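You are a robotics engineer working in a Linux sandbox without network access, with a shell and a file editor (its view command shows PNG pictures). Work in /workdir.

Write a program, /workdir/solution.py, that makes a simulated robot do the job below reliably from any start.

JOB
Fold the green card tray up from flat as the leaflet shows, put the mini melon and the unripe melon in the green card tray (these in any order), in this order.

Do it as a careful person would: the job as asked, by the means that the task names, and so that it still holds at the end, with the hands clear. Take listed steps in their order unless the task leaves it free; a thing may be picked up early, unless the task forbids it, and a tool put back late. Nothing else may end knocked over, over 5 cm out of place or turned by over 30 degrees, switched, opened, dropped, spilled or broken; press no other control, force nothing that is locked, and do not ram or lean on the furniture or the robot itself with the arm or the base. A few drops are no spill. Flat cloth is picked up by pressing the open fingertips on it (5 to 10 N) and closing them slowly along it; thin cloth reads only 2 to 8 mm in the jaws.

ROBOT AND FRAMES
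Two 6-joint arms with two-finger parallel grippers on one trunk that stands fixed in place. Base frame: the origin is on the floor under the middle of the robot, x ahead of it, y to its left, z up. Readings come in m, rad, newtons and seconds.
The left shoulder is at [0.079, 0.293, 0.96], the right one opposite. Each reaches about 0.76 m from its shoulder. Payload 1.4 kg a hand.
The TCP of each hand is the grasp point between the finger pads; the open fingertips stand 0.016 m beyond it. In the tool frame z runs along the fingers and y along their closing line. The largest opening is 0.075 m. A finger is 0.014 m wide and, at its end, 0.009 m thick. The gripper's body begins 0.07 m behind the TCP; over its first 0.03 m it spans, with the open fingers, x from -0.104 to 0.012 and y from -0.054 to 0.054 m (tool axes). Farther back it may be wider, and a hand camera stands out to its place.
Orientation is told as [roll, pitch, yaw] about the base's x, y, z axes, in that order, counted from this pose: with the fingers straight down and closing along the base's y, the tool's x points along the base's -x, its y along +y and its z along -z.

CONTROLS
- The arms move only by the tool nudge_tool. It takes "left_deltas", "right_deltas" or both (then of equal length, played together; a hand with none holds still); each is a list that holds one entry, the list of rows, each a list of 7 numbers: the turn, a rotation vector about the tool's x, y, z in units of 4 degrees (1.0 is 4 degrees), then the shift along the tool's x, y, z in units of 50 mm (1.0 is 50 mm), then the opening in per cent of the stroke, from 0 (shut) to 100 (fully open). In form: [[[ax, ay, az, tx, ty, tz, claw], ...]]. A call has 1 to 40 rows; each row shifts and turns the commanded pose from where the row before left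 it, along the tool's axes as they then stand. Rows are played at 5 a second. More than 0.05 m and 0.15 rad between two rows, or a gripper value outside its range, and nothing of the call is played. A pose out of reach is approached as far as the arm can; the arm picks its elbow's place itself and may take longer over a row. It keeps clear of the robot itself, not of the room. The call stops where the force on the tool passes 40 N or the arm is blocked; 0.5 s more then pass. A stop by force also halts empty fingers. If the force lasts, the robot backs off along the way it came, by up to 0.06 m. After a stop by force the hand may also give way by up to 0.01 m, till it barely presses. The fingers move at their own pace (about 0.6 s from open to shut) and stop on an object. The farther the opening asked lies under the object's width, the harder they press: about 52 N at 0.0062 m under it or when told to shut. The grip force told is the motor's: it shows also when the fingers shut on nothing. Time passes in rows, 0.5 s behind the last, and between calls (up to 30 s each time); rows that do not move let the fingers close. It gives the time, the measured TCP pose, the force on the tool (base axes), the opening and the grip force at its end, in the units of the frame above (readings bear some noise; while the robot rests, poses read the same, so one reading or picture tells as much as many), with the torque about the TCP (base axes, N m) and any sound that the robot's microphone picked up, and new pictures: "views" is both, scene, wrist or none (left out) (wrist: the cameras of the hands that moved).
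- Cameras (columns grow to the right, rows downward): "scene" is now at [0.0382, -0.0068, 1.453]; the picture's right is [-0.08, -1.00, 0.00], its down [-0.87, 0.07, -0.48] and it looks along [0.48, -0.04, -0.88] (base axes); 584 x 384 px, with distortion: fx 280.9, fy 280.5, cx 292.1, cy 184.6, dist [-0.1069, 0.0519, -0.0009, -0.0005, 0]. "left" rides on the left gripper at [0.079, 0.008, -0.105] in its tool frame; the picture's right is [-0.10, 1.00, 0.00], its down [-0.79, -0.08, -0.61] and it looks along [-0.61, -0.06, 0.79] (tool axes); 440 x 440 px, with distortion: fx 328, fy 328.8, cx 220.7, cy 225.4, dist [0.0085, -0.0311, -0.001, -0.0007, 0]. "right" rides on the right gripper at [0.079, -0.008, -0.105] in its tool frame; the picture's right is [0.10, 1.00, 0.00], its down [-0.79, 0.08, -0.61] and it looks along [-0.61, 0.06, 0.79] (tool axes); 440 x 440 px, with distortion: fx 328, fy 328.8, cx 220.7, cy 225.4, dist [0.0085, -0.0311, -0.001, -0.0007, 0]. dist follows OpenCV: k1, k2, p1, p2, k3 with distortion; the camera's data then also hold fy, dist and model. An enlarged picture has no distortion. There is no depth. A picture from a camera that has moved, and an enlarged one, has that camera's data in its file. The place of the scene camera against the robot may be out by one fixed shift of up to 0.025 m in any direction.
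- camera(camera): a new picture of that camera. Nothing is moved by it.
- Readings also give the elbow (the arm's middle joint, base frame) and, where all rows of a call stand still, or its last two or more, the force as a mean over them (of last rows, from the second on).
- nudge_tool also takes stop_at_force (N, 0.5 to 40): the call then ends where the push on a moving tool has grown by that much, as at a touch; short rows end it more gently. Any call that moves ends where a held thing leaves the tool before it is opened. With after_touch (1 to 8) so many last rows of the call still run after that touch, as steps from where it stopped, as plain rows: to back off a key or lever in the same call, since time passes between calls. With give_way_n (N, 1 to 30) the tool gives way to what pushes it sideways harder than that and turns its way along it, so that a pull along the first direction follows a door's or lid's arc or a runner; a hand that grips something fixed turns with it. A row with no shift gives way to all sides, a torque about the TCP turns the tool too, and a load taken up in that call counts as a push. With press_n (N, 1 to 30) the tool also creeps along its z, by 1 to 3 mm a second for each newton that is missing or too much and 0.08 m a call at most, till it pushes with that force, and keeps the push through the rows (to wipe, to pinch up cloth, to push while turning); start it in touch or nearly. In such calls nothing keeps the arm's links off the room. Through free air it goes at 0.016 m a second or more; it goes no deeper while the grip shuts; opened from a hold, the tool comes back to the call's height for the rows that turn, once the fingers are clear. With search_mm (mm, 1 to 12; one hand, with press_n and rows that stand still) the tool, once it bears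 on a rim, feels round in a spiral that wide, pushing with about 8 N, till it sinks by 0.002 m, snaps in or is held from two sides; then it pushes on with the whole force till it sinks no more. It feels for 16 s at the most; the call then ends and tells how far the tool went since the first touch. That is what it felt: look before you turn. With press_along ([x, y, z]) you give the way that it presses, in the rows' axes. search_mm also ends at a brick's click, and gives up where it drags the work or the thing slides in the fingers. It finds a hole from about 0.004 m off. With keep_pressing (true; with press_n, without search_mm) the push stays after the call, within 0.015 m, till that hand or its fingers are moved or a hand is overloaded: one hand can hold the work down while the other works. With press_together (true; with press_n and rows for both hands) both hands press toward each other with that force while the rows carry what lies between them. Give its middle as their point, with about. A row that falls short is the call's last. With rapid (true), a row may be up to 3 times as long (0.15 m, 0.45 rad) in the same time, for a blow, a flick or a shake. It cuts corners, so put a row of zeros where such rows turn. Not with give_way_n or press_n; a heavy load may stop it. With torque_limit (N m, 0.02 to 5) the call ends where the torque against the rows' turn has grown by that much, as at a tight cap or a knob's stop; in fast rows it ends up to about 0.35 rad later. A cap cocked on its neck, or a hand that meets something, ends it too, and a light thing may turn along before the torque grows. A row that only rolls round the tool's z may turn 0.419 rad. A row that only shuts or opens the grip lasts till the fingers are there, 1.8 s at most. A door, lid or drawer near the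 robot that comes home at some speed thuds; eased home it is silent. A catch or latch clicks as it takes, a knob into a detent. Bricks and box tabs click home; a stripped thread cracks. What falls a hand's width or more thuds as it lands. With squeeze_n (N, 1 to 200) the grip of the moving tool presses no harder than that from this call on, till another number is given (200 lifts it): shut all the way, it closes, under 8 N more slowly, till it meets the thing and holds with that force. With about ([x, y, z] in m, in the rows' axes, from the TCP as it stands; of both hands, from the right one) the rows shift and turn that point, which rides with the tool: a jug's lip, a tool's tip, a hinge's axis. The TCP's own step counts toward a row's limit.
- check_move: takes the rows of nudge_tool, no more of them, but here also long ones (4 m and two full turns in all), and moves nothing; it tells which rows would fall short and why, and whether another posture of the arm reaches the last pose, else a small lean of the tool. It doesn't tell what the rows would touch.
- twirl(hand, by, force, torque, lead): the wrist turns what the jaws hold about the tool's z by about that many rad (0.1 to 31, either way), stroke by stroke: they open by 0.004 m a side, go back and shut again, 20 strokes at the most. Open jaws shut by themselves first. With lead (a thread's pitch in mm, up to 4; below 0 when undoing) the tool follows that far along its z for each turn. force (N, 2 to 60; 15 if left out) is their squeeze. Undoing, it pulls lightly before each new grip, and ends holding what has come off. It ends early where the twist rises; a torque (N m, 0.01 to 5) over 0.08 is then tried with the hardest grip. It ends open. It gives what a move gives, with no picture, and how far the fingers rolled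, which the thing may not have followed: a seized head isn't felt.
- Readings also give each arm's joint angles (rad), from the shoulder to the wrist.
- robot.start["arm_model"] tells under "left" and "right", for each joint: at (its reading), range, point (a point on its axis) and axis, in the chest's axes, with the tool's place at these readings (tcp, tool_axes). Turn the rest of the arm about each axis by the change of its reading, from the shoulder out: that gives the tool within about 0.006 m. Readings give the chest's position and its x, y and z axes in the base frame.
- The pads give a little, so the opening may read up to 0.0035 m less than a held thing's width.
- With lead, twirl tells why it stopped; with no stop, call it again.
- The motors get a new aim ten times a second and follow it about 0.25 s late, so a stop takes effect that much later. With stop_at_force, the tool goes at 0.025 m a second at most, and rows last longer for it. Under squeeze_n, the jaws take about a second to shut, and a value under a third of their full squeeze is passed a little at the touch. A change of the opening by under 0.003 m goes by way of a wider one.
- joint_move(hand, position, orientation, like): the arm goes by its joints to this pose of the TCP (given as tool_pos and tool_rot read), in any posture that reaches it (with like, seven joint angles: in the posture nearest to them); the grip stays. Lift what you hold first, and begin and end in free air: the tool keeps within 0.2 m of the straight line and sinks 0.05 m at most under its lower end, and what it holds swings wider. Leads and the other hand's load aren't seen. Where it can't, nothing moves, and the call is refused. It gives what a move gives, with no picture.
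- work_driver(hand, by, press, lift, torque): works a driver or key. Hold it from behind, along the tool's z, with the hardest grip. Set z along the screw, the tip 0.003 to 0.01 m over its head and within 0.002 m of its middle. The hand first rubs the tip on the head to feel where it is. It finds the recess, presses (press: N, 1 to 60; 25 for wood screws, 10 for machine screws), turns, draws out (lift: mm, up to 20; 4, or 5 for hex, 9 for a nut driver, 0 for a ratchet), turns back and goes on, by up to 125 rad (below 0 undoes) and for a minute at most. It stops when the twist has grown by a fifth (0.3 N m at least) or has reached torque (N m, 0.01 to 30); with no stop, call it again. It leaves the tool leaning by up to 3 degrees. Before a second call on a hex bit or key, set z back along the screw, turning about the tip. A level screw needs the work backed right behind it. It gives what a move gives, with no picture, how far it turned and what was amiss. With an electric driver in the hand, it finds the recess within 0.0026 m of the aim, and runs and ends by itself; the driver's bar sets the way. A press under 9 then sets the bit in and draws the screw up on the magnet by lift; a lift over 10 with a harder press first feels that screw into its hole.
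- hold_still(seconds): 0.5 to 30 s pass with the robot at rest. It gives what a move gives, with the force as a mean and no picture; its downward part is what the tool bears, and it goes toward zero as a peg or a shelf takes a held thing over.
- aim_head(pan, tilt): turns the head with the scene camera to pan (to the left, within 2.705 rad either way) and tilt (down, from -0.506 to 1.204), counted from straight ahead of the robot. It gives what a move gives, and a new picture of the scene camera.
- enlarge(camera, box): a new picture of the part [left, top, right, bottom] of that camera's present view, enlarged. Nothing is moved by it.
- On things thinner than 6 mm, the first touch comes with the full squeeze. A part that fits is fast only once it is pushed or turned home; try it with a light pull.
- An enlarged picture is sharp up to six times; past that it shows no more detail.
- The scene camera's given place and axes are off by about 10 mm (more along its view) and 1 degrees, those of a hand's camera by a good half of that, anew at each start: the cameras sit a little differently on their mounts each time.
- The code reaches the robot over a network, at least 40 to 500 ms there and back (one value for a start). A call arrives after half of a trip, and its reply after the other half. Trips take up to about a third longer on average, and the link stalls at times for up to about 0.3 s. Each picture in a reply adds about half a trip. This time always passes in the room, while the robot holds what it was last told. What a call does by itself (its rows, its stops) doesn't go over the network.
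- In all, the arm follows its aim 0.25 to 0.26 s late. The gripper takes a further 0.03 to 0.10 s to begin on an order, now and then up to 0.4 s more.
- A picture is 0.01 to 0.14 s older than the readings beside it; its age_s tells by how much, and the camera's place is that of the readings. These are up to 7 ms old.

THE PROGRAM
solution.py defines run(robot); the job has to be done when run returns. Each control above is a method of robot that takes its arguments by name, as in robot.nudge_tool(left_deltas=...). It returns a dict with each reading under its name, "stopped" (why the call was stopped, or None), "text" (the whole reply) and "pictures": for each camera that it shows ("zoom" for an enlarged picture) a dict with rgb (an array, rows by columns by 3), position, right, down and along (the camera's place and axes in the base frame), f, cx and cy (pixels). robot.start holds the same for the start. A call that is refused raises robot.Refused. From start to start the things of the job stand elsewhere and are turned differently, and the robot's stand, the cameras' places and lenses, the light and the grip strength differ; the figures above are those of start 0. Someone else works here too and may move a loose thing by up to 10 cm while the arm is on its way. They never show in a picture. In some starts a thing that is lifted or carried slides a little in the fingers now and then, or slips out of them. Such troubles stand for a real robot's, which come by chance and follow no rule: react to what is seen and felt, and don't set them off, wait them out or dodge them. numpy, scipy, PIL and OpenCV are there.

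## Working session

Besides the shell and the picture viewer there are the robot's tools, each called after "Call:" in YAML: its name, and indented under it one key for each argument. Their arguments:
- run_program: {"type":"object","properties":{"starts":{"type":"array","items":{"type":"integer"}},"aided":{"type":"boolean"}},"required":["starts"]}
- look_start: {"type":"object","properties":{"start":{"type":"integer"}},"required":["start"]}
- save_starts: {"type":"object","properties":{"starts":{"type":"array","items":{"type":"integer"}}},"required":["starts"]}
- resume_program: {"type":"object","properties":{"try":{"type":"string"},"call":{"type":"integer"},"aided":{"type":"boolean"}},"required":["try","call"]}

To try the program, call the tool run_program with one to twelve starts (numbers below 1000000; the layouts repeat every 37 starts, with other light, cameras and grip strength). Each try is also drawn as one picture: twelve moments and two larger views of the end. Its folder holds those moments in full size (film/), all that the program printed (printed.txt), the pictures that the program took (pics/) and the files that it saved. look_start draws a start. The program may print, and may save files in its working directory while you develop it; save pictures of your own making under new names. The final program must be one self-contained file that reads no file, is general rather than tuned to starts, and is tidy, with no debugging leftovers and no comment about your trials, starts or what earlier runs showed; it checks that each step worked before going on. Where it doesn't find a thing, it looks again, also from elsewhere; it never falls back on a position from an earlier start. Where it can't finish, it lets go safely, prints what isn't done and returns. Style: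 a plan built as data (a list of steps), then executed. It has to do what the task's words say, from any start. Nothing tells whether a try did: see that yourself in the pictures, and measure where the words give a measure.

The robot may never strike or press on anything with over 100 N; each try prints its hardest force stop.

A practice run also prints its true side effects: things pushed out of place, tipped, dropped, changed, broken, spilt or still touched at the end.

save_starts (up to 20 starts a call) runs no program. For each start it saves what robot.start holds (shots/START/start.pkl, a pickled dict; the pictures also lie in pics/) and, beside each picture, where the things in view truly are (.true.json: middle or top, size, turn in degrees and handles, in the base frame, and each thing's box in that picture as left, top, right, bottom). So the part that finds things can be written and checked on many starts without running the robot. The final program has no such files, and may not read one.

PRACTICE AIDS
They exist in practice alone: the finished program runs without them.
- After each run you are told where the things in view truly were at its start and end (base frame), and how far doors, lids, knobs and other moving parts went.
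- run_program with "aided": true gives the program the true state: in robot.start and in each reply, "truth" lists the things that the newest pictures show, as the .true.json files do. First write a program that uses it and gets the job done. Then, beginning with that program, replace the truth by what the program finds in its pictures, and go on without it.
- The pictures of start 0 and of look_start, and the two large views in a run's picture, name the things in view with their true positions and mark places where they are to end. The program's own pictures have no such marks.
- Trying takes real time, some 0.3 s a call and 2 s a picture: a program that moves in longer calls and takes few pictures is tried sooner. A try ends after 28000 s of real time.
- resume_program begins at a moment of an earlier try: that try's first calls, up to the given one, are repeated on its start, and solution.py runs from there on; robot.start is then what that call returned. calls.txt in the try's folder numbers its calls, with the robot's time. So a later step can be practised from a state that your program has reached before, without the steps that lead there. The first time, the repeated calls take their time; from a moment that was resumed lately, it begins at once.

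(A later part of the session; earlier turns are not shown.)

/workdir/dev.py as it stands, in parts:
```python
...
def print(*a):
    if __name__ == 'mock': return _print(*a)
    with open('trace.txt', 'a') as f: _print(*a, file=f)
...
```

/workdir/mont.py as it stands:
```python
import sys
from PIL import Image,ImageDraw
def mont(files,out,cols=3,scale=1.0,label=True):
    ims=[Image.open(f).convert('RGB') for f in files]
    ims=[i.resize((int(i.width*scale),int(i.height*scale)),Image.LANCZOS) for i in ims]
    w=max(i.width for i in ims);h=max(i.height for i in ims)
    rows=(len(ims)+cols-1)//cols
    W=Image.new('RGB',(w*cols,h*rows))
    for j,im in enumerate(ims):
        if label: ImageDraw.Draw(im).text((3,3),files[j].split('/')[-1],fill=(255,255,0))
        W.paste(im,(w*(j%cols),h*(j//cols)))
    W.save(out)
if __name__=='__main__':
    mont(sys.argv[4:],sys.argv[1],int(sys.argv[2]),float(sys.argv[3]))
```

```bash
cd /workdir; cat src/f_steps.py dev.py e5.py e6.py mock.py mk.sh
```

```text
# ------------------------------------------------------------------ doing the job

HOLD_FORCE, CREASE_SECONDS = 28, 8
PARKED = np.array([-0.45, -0.05, 1.45, 1.4, np.pi / 2, 0.0])


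class Job:
    def __init__(self, robot):
        self.rig = Rig(robot)
        self.tray, self.obstacles, self.holder = None, [], None

    # ---- getting about

    def room_at(self, arm, q, opening):
        balls = arm_balls(arm, q, opening)
        return min(room_in_scene(balls, self.obstacles).min(), self.tray.room_for(balls).min(),
                   gap_between(balls, self.rig.balls(OTHER[arm])) - 0.022)

    def travel(self, arm, goal):
        """Brings a hand through free air to a pose, by the first of several ways that keeps clear of everything."""
        rig = self.rig
        rig.resettle(arm)
        start, best, most = rig.told[arm], None, -np.inf
        opening = max(start.opening, goal.opening)
        first, last = rig.joints(arm), joints_for(arm, goal)
        enough = min(0.015, self.room_at(arm, first, opening) - 0.002, self.room_at(arm, last, opening) - 0.002)
        for share, height in product((0, 0.5, 1), (0.0, 0.09, 0.16, 0.23, 0.3)):
            out, back = [first, *raised(arm, start, TABLE + height)], [last, *raised(arm, goal, TABLE + height)]
            middle = (out[-1] + back[-1]) / 2
            way = joint_way([*out, *([middle + share * (PARKED - middle)] if share else []), *back[::-1]])
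            room = self.room_at(arm, way, opening)
            if room > most:
                best, most = way, room
            if room >= enough:
                break
        if most < min(enough, 0.002):
            raise StepFailed(f"the {arm} arm has no clear way")
        openings = np.linspace(start.opening, goal.opening, len(best))
        rig.move(arm, [chain(arm, q, opening)[0] for q, opening in zip(best[1:-1], openings[1:])] + [goal])
        if rig.astray(arm) and length(rig.pose(arm).p - goal.p) < 0.04:
            rig.resettle(arm)
            rig.move(arm, [goal])
        if length(rig.pose(arm).p - goal.p) > 0.015:
            raise StepFailed(f"the {arm} hand did not get where it was sent")

    def park(self, arm):
        self.travel(arm, chain(arm, PARKED)[0])

    def take_hold(self, holding, strokes):
        """Plans which hand holds the tray down for these strokes, sets it there, and gives the other."""
        self.let_go()
        _, arm, hold = plan_hold(holding, strokes, self.obstacles)
        if arm is None:
            raise StepFailed("the arms cannot reach that part of the tray")
        holder, pose = OTHER[arm], hold.pose(0)
        if gap_between(self.rig.balls(arm), arm_balls(holder, joints_for(holder, pose), 0)) < 0.12:
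            self.park(arm)
        self.travel(holder, pose.shifted(UP * 0.016))
        self.rig.move(holder, [pose.shifted(-UP * 0.002)], step=0.009)
        self.rig.bear_down(holder, HOLD_FORCE)
        self.holder = holder
        self.note("hold", holder)
        return arm

    def let_go(self):
        if self.holder:
            arm, self.holder = self.holder, None
            self.rig.move(arm, [self.rig.told[arm].shifted(UP * 0.04)], step=0.015)

    # ---- strokes

    def posture(self, arm, stroke):
        postures = Postures(arm, stroke, self.obstacles)
        _, index = postures.best_beside(self.rig.pose(self.holder).tip, self.rig.balls(self.holder), ARM_GAP - 0.004)
        if index is None:
            raise StepFailed(f"the {arm} arm finds no posture for its stroke")
        return postures[index]

    def set_before(self, arm, posture, distance):
        """Sets the fingertips a little before the start of a stroke; gives how much higher the table is felt."""
        first = posture.path[0]
        start = posture.pose(0).shifted(-first.lead * distance)
        if first.point[2] > TABLE + 0.009:
            self.travel(arm, start)
            return np.zeros(3)
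        self.travel(arm, start.shifted(UP * 0.014))
        start = start.shifted(UP * (TABLE - first.point[2]))
        return UP * (self.rig.touch_down(arm, start) - start.p[2])

    def lift_edge(self, arm, crease):
        """Tells whether the fingertips kept the edge."""
        rig, posture = self.rig, self.posture(arm, edge_lift(self.tray, crease))
        shift = self.set_before(arm, posture, 0.014)
        first, start = posture.path[0], posture.pose(0).shifted(shift)
        self.note(f"touch {shift[2] * 1e3:.1f}", arm)
        rig.move(arm, [pushing(arm, start.shifted(-first.lead * before), first.lead * push - UP * down)
                       for before, push, down in [(0.009, 1, 2), (0.004, 3, 2), (0, 5, 3), (0, 8, 3), (0, 10, 3), (0, 10, 1)]])
        beyond = first.lead @ (rig.pose(arm).tip - start.tip)
        self.note("at edge", arm)
        kept = beyond < 0.02
        if kept:
            shift = shift + first.lead * max(beyond - 0.002, 0)
            rig.move(arm, [pushing(arm, way.pose(posture.R).shifted(shift), way.force) for way in posture.path])
            kept = first.lead @ (rig.pose(arm).tip - posture.pose(-1).tip - shift) < 0.018
            self.note("lifted", arm, True)
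        here = Pose(rig.pose(arm).p, posture.R)
        rig.move(arm, [here.shifted(UP * 0.004), here.shifted(UP * 0.01 - first.lead * 0.045)], step=0.015)
        return kept

    def push_through(self, arm, posture, seconds):
        """Runs a stroke and stays at its end, so that the crease takes a set."""
        shift = self.set_before(arm, posture, 0.014)
        first, start = posture.path[0], posture.pose(0).shifted(shift)
        self.rig.move(arm, [pushing(arm, start.shifted(first.lead * 0.014 * (t - 1)), first.force * t) for t in (0.33, 0.67)]
                      + [pushing(arm, way.pose(posture.R).shifted(shift), way.force) for way in posture.path])
        self.note("pushed", arm, True)
        if seconds:
            self.rig.wait(seconds)
        return shift

    def fold_wall(self, arm, side):
        posture = self.posture(arm, wall_fold(self.tray, side))
        last = posture.pose(-1).shifted(self.push_through(arm, posture, CREASE_SECONDS))
        out = self.tray.way(0, side)
        self.rig.move(arm, [last.shifted(UP * 0.015 + out * 0.012), last.shifted(UP * 0.035 + out * 0.035),
                            last.shifted(UP * 0.06 + out * 0.05)], step=0.015)

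    def turn_ear(self, arm, end, side):
        posture = self.posture(arm, ear_turn(self.tray, end, side))
        self.push_through(arm, posture, 0)
        back = [way.pose(posture.R) for way in posture.path[:8:-2]]
        self.rig.move(arm, back + [back[-1].shifted(UP * 0.04)], step=0.02)

    def raise_flap(self, arm, end):
        posture = self.posture(arm, flap_raise(self.tray, end))
        last = posture.pose(-1).shifted(self.push_through(arm, posture, CREASE_SECONDS))
        out = self.tray.way(end, 0)
        self.rig.move(arm, [last.shifted(out * 0.04 + UP * 0.01), last.shifted(out * 0.06 + UP * 0.035)], step=0.015)

    def roll_flap(self, arm, end):
        posture = self.posture(arm, flap_roll(self.tray, end))
        self.push_through(arm, posture, 0)
        last = posture.pose(-1)
        self.rig.move(arm, [last.opened(0.0)] * 4)
        self.note("pinched", arm, True)
        self.rig.move(arm, [last.opened(0.035)] * 3 + [last.opened(0.035).shifted(UP * 0.06)], step=0.02)

    # ---- the steps of the plan

    def raise_wall(self, side):
        crease = "wall", side
        if self.tray.angles[crease] > np.radians(76):
            return
        arm = self.take_hold(*wall_work(self.tray, side))
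        for _ in range(5):
            if self.tray.angles[crease] < np.radians(12):
                self.lift_edge(arm, crease)
            else:
                self.fold_wall(arm, side)
            self.look()
            if self.tray.angles[crease] > np.radians(76):
                return self.let_go()
        raise StepFailed("the wall does not stay up")

    def turn_ears(self, end):
        def open_ears():
            return [side for side in SIDES if self.tray.angles["ear", end, side] < np.radians(60)]

        if not open_ears():
            return
        arm = self.take_hold(*ear_work(self.tray, end))
        for _ in range(4):
            self.turn_ear(arm, end, min(open_ears(), key=lambda side: self.tray.angles["ear", end, side]))
            self.look()
            if not open_ears():
                return self.let_go()
        raise StepFailed("the ears do not stay turned in")

    def close_end(self, end):
        outer, inner = ("outer", end), ("inner", end)
        if self.tray.angles[inner] > np.radians(170):
            return
        arm = self.take_hold(*end_work(self.tray, end))
        for _ in range(4):
            if self.tray.angles[outer] < np.radians(4):
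                self.lift_edge(arm, outer)
            elif self.tray.angles[outer] < np.radians(40):
                self.raise_flap(arm, end)
            else:
                self.roll_flap(arm, end)
            self.look()
            if self.tray.angles[inner] > np.radians(170):
                return self.let_go()
        raise StepFailed("the end wall does not lock")


import pickle, time
np.set_printoptions(precision=3, suppress=True, linewidth=170)
_print = print
def print(*a):
    if __name__ == 'mock': return _print(*a)
    with open('trace.txt', 'a') as f: _print(*a, file=f)
def truth_of(reply): return {t['name'].replace('green card tray ', ''): t for t in reply.get('truth', [])}
def tray_from_truth(T, old=None):
    if 'green card tray' in T:
        t = T['green card tray']; y = np.radians(t['yaw'])
        if old is not None: y = old.yaw + (y - old.yaw + np.pi/2) % np.pi - np.pi/2
        else: y = y if np.sin(y) < 0 else y - np.pi
        tray = Tray(t['centre'][0], t['centre'][1], y)
    else: tray = Tray(old.x, old.y, old.yaw)
    if old is not None: tray.angles = dict(old.angles)
    tops = {}
    for n, t in T.items():
        if 'pivot' not in t: continue
        u, v, _ = tray.local(np.array(t['pivot'])); e, s, a = int(np.sign(u)), int(np.sign(v)), np.radians(t['now'])
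        if 'ear' in n: tray.angles['ear', e, s] = a
        elif 'outer' in n: tray.angles['outer', e] = a
        elif 'top' in n or 'inner' in n: tops.setdefault(e, []).append(a)
        else: tray.angles['wall', s] = a
    for e, a in tops.items(): tray.angles['inner', e] = 2*np.mean(a)
    return tray
def leaflet_from_truth(t):
    y = np.radians(t['yaw']); back = heading(y + np.pi/2); c = np.array([*t['centre'][:2], TABLE])
    if back @ c < 0: back = -back
    return Leaflet(c - back*0.0965, back)
def fmt(tray):
    A = {k: int(round(np.degrees(a))) for k, a in tray.angles.items()}
    return (f"({tray.x:.3f},{tray.y:.3f},{np.degrees(tray.yaw):.0f}) W{A['wall',-1]},{A['wall',1]} " +
            ' '.join(f"[{e:+d} E{A['ear',e,-1]},{A['ear',e,1]} O{A['outer',e]} I{A['inner',e]}]" for e in SIDES))
CALLS = [0]; LOG = []
_call = Rig.call
def call(self, control, **k):
    CALLS[0] += 1
    t0 = self.reply['clock']; r = _call(self, control, **k)
    rows = max([len(v[0]) for n, v in k.items() if n.endswith('_deltas')], default=0)
    if rows and not r['stopped'] and r['clock'] - t0 < rows*.2 + .45: print(f"   SHORT call {CALLS[0]} {r['clock']-t0:.1f}s for {rows} rows")
    LOG.append((control, k, {n: v for n, v in r.items() if n != 'pictures'}, {a: (p.p, p.R) for a, p in self.told.items()})); pickle.dump(LOG, open('log.pkl', 'wb'))
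    for line in r['text'].split('\n'):
        if 'click' in line or 'thud' in line or 'sound' in line: print('   HEARD', line[:150])
    if r['stopped'] and 'as was asked' not in r['stopped']: print('   STOP', r['stopped'][:120])
    return r
Rig.call = call
class TrueJob(Job):
    def look(self, tag='look'):
        r = self.rig.call('camera', camera='scene'); T = truth_of(r)
        self.tray = tray_from_truth(T, self.tray)
        if 'leaflet' in T: self.obstacles = [leaflet_from_truth(T['leaflet'])]
        print(f"#{CALLS[0]} {r['clock']:.0f}s {tag}", fmt(self.tray))
    def note(self, tag, arm, pic=False):
        rig, tray = self.rig, self.tray
        f = np.array(rig.reply[arm + '_wrist_force']); p = rig.pose(arm)
        s = f"   {tag} {arm[0]} {(tray.local(p.tip)*1e3).round()} F{np.array([f@tray.way(1,0), f@tray.way(0,1), f[2]]).round()} w{p.opening*1e3:.0f}"
        if pic: s += ' ' + fmt(tray_from_truth(truth_of(rig.call('camera', camera=arm)), tray))
        print(s)
    def posture(self, arm, stroke):
        p = Job.posture(self, arm, stroke); T = self.tray; R = p.R
        print(f"   posture {arm[0]} at {(T.local(p.path[0].point)*1e3).round()} z({R[:,2]@T.way(1,0):.2f},{R[:,2]@T.way(0,1):.2f}) x{np.degrees(np.arctan2(R[:,0]@T.way(0,1),R[:,0]@T.way(1,0))):.0f}")
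        return p
STEPS = [("raise_wall", 1), ("raise_wall", -1), ("turn_ears", 1), ("close_end", 1), ("turn_ears", -1), ("close_end", -1)]
def run(robot):
    job = TrueJob(robot); job.look()
    for name, side in STEPS[FIRST:LAST]:
        print('==', name, side, 'call', CALLS[0])
        try: getattr(job, name)(side)
        except StepFailed as e:
            print('FAILED', e); break
    print('end call', CALLS[0])
FIRST,LAST=0,4
"""Kinematic smoke test: python3 mock.py START.  Strokes are assumed to work."""
import sys, json, pickle, numpy as np
G = {'__name__': 'mock'}; import types; sys.modules['mock'] = types.ModuleType('mock'); exec(compile(open('/workdir/solution.py').read(), 'solution.py', 'exec'), G); globals().update({k: v for k, v in G.items() if not k.startswith('__') and k != 'print'})
N = int(sys.argv[1]) if len(sys.argv) > 1 else 21
class Refused(Exception): pass
class Robot:
    Refused = Refused
    def __init__(s):
        s.start = pickle.load(open(f'/workdir/shots/{N}/start.pkl', 'rb')); s.clock = 0; s.calls = 0
        s.things = list({t['name']: t for c in ('scene', 'left', 'right') for t in json.load(open(f'/workdir/shots/{N}/pics/000_{c}.true.json'))['things']}.values())
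        s.P = {a: Pose(np.array(s.start[a+'_tool_pos']), Rotation.from_euler('xyz', s.start[a+'_tool_rot']).as_matrix() @ TOOL_DOWN, .075) for a in ARMS}
    def reply(s, stopped=None, **k):
        s.calls += 1; r = dict(stopped=stopped, text='', clock=s.clock, **k)
        for a, P in s.P.items():
            P = P.shifted(UP * max(0, TABLE - P.tip[2]))
            q = joints_for(a, P)
            if joint_room(q) < -0.03: print('   MOCK out of range', a, q)
            r.update({a+'_tool_pos': list(P.p), a+'_tool_rot': list(Rotation.from_matrix(P.R @ TOOL_DOWN).as_euler('xyz')), a+'_gripper_width': P.opening,
                      a+'_joint angles': list(np.insert(q, 2, 0)), a+'_wrist_force': [0, 0, 0], a+'_finger_force': 0})
        return r
    def nudge_tool(s, stop_at_force=None, **k):
        s.clock += .7
        for a in ARMS:
            for row in k.get(a+'_deltas', [[]])[0]:
                row = np.array(row); P = s.P[a]; s.clock += .2
                assert len(k[a+'_deltas'][0]) <= 40 and length(row[3:6]) <= 1 and length(row[:3])*np.radians(4) <= .15 and np.isfinite(row).all(), row
                s.P[a] = P = Pose(P.p + P.R @ row[3:6]*.05, P.R @ turn(row[:3]*np.radians(4)), row[6]*.00075)
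                if stop_at_force and P.tip[2] < TABLE + .002: return s.reply('as was asked')
        return s.reply()
    def joint_move(s, **k): s.clock += 1; return s.reply()
    def hold_still(s, seconds): s.clock += seconds; return s.reply()
    def camera(s, camera): return s.reply(pictures={camera: s.start['pictures'][camera]}, truth=s.things if s.calls < 2 else [])
def after(name, f):
    old = getattr(Job, name)
    def new(self, *a):
        r = old(self, *a); self.tray = self.tray.folded({k: np.radians(v) for k, v in f(*a).items()}); return r
    setattr(Job, name, new)
after('lift_edge', lambda arm, c: {c: 24} if c[0] == 'wall' else {c: 12, ('inner', c[1]): 10})
after('fold_wall', lambda arm, s: {('wall', s): 85})
after('turn_ear', lambda arm, e, s: {('ear', e, s): 78})
after('raise_flap', lambda arm, e: {('outer', e): 50, ('inner', e): 20})
after('roll_flap', lambda arm, e: {('outer', e): 90, ('inner', e): 180})
R = Robot(); G['run'](R); print('mock clock', round(R.clock), 'calls', R.calls)
#!/bin/bash
cd /workdir; cat src/*.py "$@" > solution.py; python3 -m py_compile solution.py
```

```bash
cd /workdir; ls runs | tail -8; ls runs/039*; cat runs/039*/trace.txt; ls runs/039*/pics | tail -30; ls v | tail -30; cat runs/039*/printed.txt | tail -40
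```

```text
034_start58
035_start58
036_start21
036_start58
037_start21
037_start58
038_start58
039_start58
calls.txt
film
film.png
log.pkl
pics
printed.txt
solution.py
trace.txt
#1 0s look (0.410,0.066,-60) W0,0 [-1 E0,0 O0 I0] [+1 E0,0 O0 I0]
== raise_wall 1 call 1
   hold r [ 48. -26.   5.] F[ 0. -9. 28.] w0
   posture l at [ 40. 132.   0.] z(0.25,0.10) x179
   touch -1.9 l [ 38. 156.  -0.] F[-3. -3.  8.] w0
   at edge l [ 41. 140.  -0.] F[3. 9. 7.] w0
   lifted l [ 42. 118.  40.] F[ 3. 11. -2.] w0 (0.410,0.066,-60) W0,38 [-1 E0,0 O0 I0] [+1 E0,0 O0 I0]
#16 32s look (0.410,0.066,-60) W0,14 [-1 E0,0 O0 I0] [+1 E0,0 O0 I0]
   posture l at [-70. 131.   1.] z(0.20,-0.08) x-149
   pushed l [-69.  37.  29.] F[-0.  4. 13.] w0 (0.410,0.066,-60) W0,140 [-1 E0,-10 O0 I0] [+1 E0,-10 O0 I0]
#25 54s look (0.410,0.066,-59) W0,84 [-1 E0,-1 O0 I0] [+1 E0,-1 O0 I0]
== raise_wall -1 call 26
   hold l [-48.  -3.   2.] F[-3. -1. 29.] w0
   posture r at [   0. -132.    0.] z(-0.13,-0.10) x179
   touch -1.2 r [  -0. -155.   -1.] F[ 4. -1. 14.] w0
   at edge r [   2. -132.    4.] F[-0. -1. -2.] w0
   lifted r [   4. -109.   49.] F[  2. -13.   2.] w0 (0.411,0.066,-59) W50,83 [-1 E0,-1 O0 I0] [+1 E0,-1 O0 I0]
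#40 85s look (0.411,0.066,-59) W21,83 [-1 E0,-1 O0 I0] [+1 E0,-1 O0 I0]
   posture r at [  70. -129.    8.] z(-0.20,0.08) x-179
   pushed r [ 71. -33.  30.] F[ 3. -5. 14.] w0 (0.411,0.066,-59) W142,83 [-1 E-13,-1 O0 I0] [+1 E-13,-1 O0 I0]
#49 106s look (0.411,0.066,-59) W85,83 [-1 E-8,-1 O0 I0] [+1 E-8,-1 O0 I0]
== turn_ears 1 call 50
   hold l [-80.  -3.   5.] F[-8. -1. 28.] w0
   posture r at [159. -80.  47.] z(0.00,0.00) x-150
   pushed r [109. -50.  49.] F[6. 6. 5.] w0 (0.412,0.066,-59) W90,83 [-1 E-8,-1 O0 I0] [+1 E133,-1 O0 I0]
#60 128s look (0.412,0.066,-59) W85,83 [-1 E-8,-1 O0 I0] [+1 E67,-1 O0 I0]
   posture r at [160.  77.  47.] z(0.00,0.32) x180
   pushed r [94. 47. 60.] F[ 2. -5. -0.] w0 (0.412,0.066,-59) W85,76 [-1 E-8,-1 O0 I0] [+1 E67,130 O0 I0]
#65 137s look (0.412,0.065,-59) W85,76 [-1 E-8,-1 O0 I0] [+1 E67,66 O0 I0]
== close_end 1 call 66
   hold l [-82.  -1.   4.] F[-4.  1. 28.] w0
   posture r at [253.  -0.   0.] z(0.10,0.25) x-89
   touch 0.8 r [275.  -1.   2.] F[ 0.  1. 14.] w0
   at edge r [259.   2.   4.] F[8. 2. 5.] w0
   lifted r [227.   3.  84.] F[4. 6. 0.] w0 (0.412,0.065,-59) W81,76 [-1 E-8,-1 O0 I0] [+1 E68,66 O27 I21]
#80 162s look (0.412,0.065,-59) W81,76 [-1 E-8,-1 O0 I0] [+1 E67,66 O6 I-2]
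   posture r at [254.  -0.   0.] z(-0.08,0.20) x-91
   pushed r [102.   0. 104.] F[0. 4. 3.] w0 (0.412,0.065,-59) W74,72 [-1 E-8,-1 O0 I0] [+1 E82,82 O68 I72]
#89 182s look (0.412,0.065,-59) W74,72 [-1 E-8,-1 O0 I0] [+1 E67,66 O36 I34]
   posture r at [200.  -0.  83.] z(-0.08,0.20) x-91
   pushed r [102.   0. 104.] F[0. 5. 1.] w0 (0.412,0.065,-59) W73,72 [-1 E-8,-1 O0 I0] [+1 E85,85 O78 I57]
#95 200s look (0.412,0.065,-59) W73,72 [-1 E-8,-1 O0 I0] [+1 E69,68 O42 I34]
   posture r at [189.  -0.  91.] z(0.00,0.32) x-90
   pushed r [106.  -4.  54.] F[ 2. -5. 36.] w24 (0.412,0.065,-59) W74,74 [-1 E-8,-1 O0 I0] [+1 E90,90 O90 I109]
   pinched r [110.  -3.  54.] F[ 3. -9. 35.] w16 (0.412,0.065,-59) W76,76 [-1 E-8,-1 O0 I0] [+1 E90,90 O90 I121]
#102 219s look (0.412,0.065,-59) W77,76 [-1 E-8,-1 O0 I0] [+1 E82,81 O63 I98]
FAILED the end wall does not lock
end call 102
058_right.json
058_right.png
062_scene.json
062_scene.png
073_right.json
073_right.png
075_scene.json
075_scene.png
079_right.json
079_right.png
081_scene.json
081_scene.png
096_right.json
096_right.png
099_scene.json
099_scene.png
106_right.json
106_right.png
110_scene.json
110_scene.png
113_right.json
113_right.png
117_scene.json
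117_scene.png
120_right.json
120_right.png
123_right.json
123_right.png
125_scene.json
125_scene.png
a.png
b.png
m0.png
m18.png
m27.png
m36.png
m9.png
s0.png
```

View /workdir/start0/pics/000_scene.png

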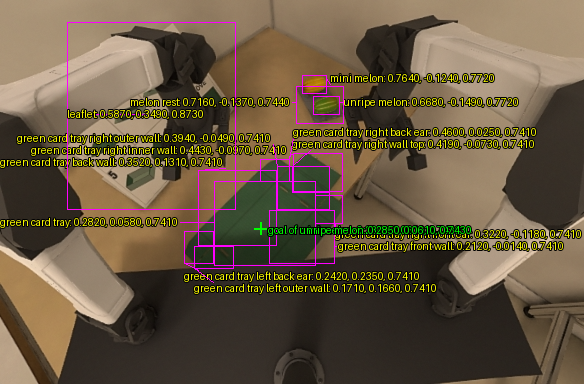

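```bash
cd /workdir; python3 mont.py v/a.png 3 1.0 runs/039_start58/pics/{113_right,120_right,123_right,117_scene,125_scene}.png; python3 - <<'E'
import pickle,numpy as np
np.set_printoptions(precision=3,suppress=True,linewidth=170)
L=pickle.load(open('runs/039_start58/log.pkl','rb'))
for i,(c,k,r,t) in enumerate(L[93:],94):
    print(i,c,{a:(len(v[0]) if 'deltas' in a else v) for a,v in k.items() if a not in('like','position','orientation')},r['stopped'],round(r['clock'],1))
    if c=='camera':
        print('    ',[(x['name'].replace('green card tray ',''),x['now']) for x in r['truth'] if 'now' in x])
print([x for x in L[-1][2]['truth'] if 'top' in x['name'] or 'inner' in x['name']])
E
```

```text
94 nudge_tool {'right_deltas': 7} None 199.5
95 camera {'camera': 'scene'} None 199.5
     [('left outer wall', 0.1), ('right inner wall', 1.3), ('left back ear', -1.2), ('left wall top', -0.0), ('right wall top', 32.8), ('left front ear', -8.1), ('back wall', 71.9), ('front wall', 73.1), ('right front ear', 69.4), ('right back ear', 68.3), ('right outer wall', 42.4), ('left inner wall', -0.0)]
96 nudge_tool {'right_deltas': 10} None 202.3
97 nudge_tool {'right_deltas': 34} None 209.7
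98 camera {'camera': 'right'} None 209.7
     [('right wall top', 3.6), ('right inner wall', 105.1), ('right outer wall', 90.3), ('right front ear', 90.0), ('right back ear', 90.0), ('left outer wall', 0.1), ('left back ear', -1.2), ('left wall top', -0.0), ('left front ear', -8.1), ('back wall', 73.6), ('front wall', 73.7), ('left inner wall', -0.0)]
99 nudge_tool {'right_deltas': 4} None 216.5
100 camera {'camera': 'right'} None 216.5
     [('right wall top', 6.8), ('right inner wall', 114.2), ('right outer wall', 90.0), ('right front ear', 89.6), ('right back ear', 89.6), ('left outer wall', 0.1), ('left back ear', -1.2), ('left wall top', -0.0), ('left front ear', -8.1), ('back wall', 76.4), ('front wall', 76.4), ('left inner wall', -0.0)]
101 nudge_tool {'right_deltas': 7} None 218.8
102 camera {'camera': 'scene'} None 218.8
     [('right inner wall', 73.9), ('right wall top', 24.2), ('left outer wall', 0.0), ('right outer wall', 62.9), ('right front ear', 81.8), ('right back ear', 81.2), ('left back ear', -1.2), ('left wall top', -0.0), ('left front ear', -8.1), ('back wall', 76.1), ('front wall', 77.4), ('left inner wall', -0.0)]
[{'name': 'green card tray right inner wall', 'centre': [0.475, -0.041, 0.815], 'handles': [[0.464, -0.022, 0.822]], 'moves': 'turns', 'axis': [-0.86, -0.51, 0.0], 'pivot': [0.49, -0.066, 0.804], 'now': 73.9, 'shut_open': [90.0, 0.0]}, {'name': 'green card tray right wall top', 'centre': [0.49, -0.066, 0.801], 'moves': 'turns', 'axis': [-0.86, -0.51, 0.0], 'pivot': [0.49, -0.066, 0.798], 'now': 24.2, 'shut_open': [90.0, 0.0]}, {'name': 'green card tray left wall top', 'centre': [0.314, 0.228, 0.742], 'moves': 'turns', 'axis': [0.86, 0.51, 0.0], 'pivot': [0.316, 0.225, 0.742], 'now': -0.0, 'shut_open': [90.0, 0.0]}, {'name': 'green card tray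 left inner wall', 'centre': [0.297, 0.257, 0.742], 'handles': [[0.285, 0.277, 0.742]], 'moves': 'turns', 'axis': [0.86, 0.51, 0.0], 'pivot': [0.313, 0.231, 0.742], 'now': -0.0, 'shut_open': [90.0, 0.0]}]
```

View /workdir/v/a.png

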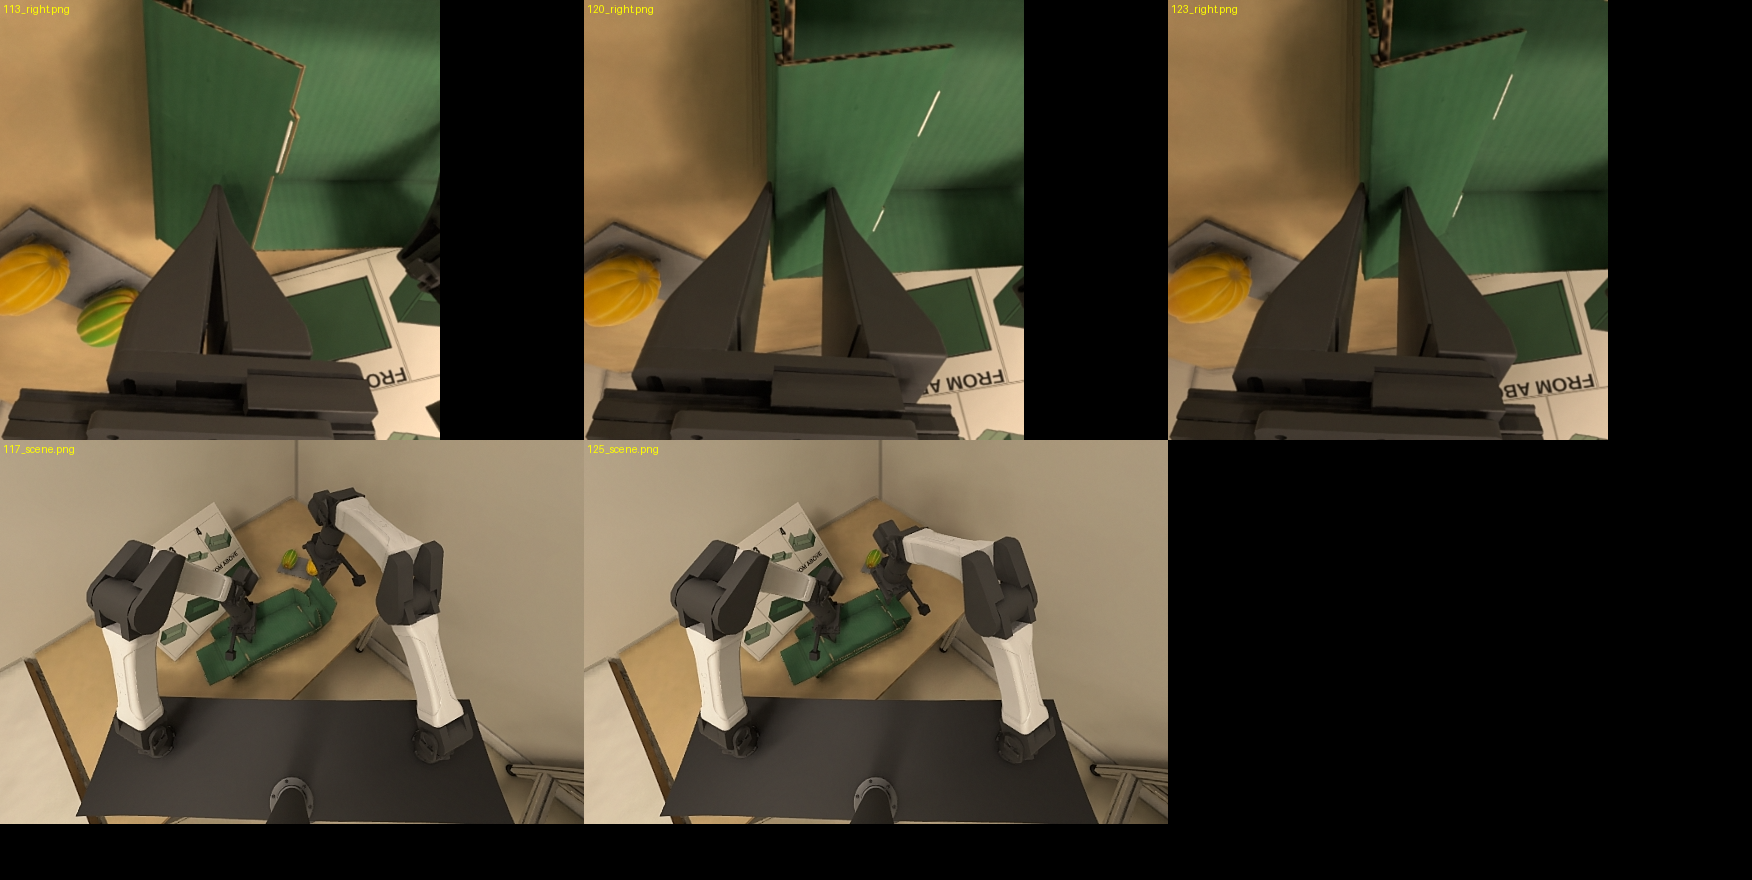

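Call:
save_starts:
  starts: [58,95,132,169]

```text
shots/58: start.pkl, pics/000_scene.true.json, pics/000_right.true.json, pics/000_left.true.json
shots/95: start.pkl, pics/000_scene.true.json, pics/000_right.true.json, pics/000_left.true.json
shots/132: start.pkl, pics/000_scene.true.json, pics/000_right.true.json, pics/000_left.true.json
shots/169: start.pkl, pics/000_scene.true.json, pics/000_right.true.json, pics/000_left.true.json
```

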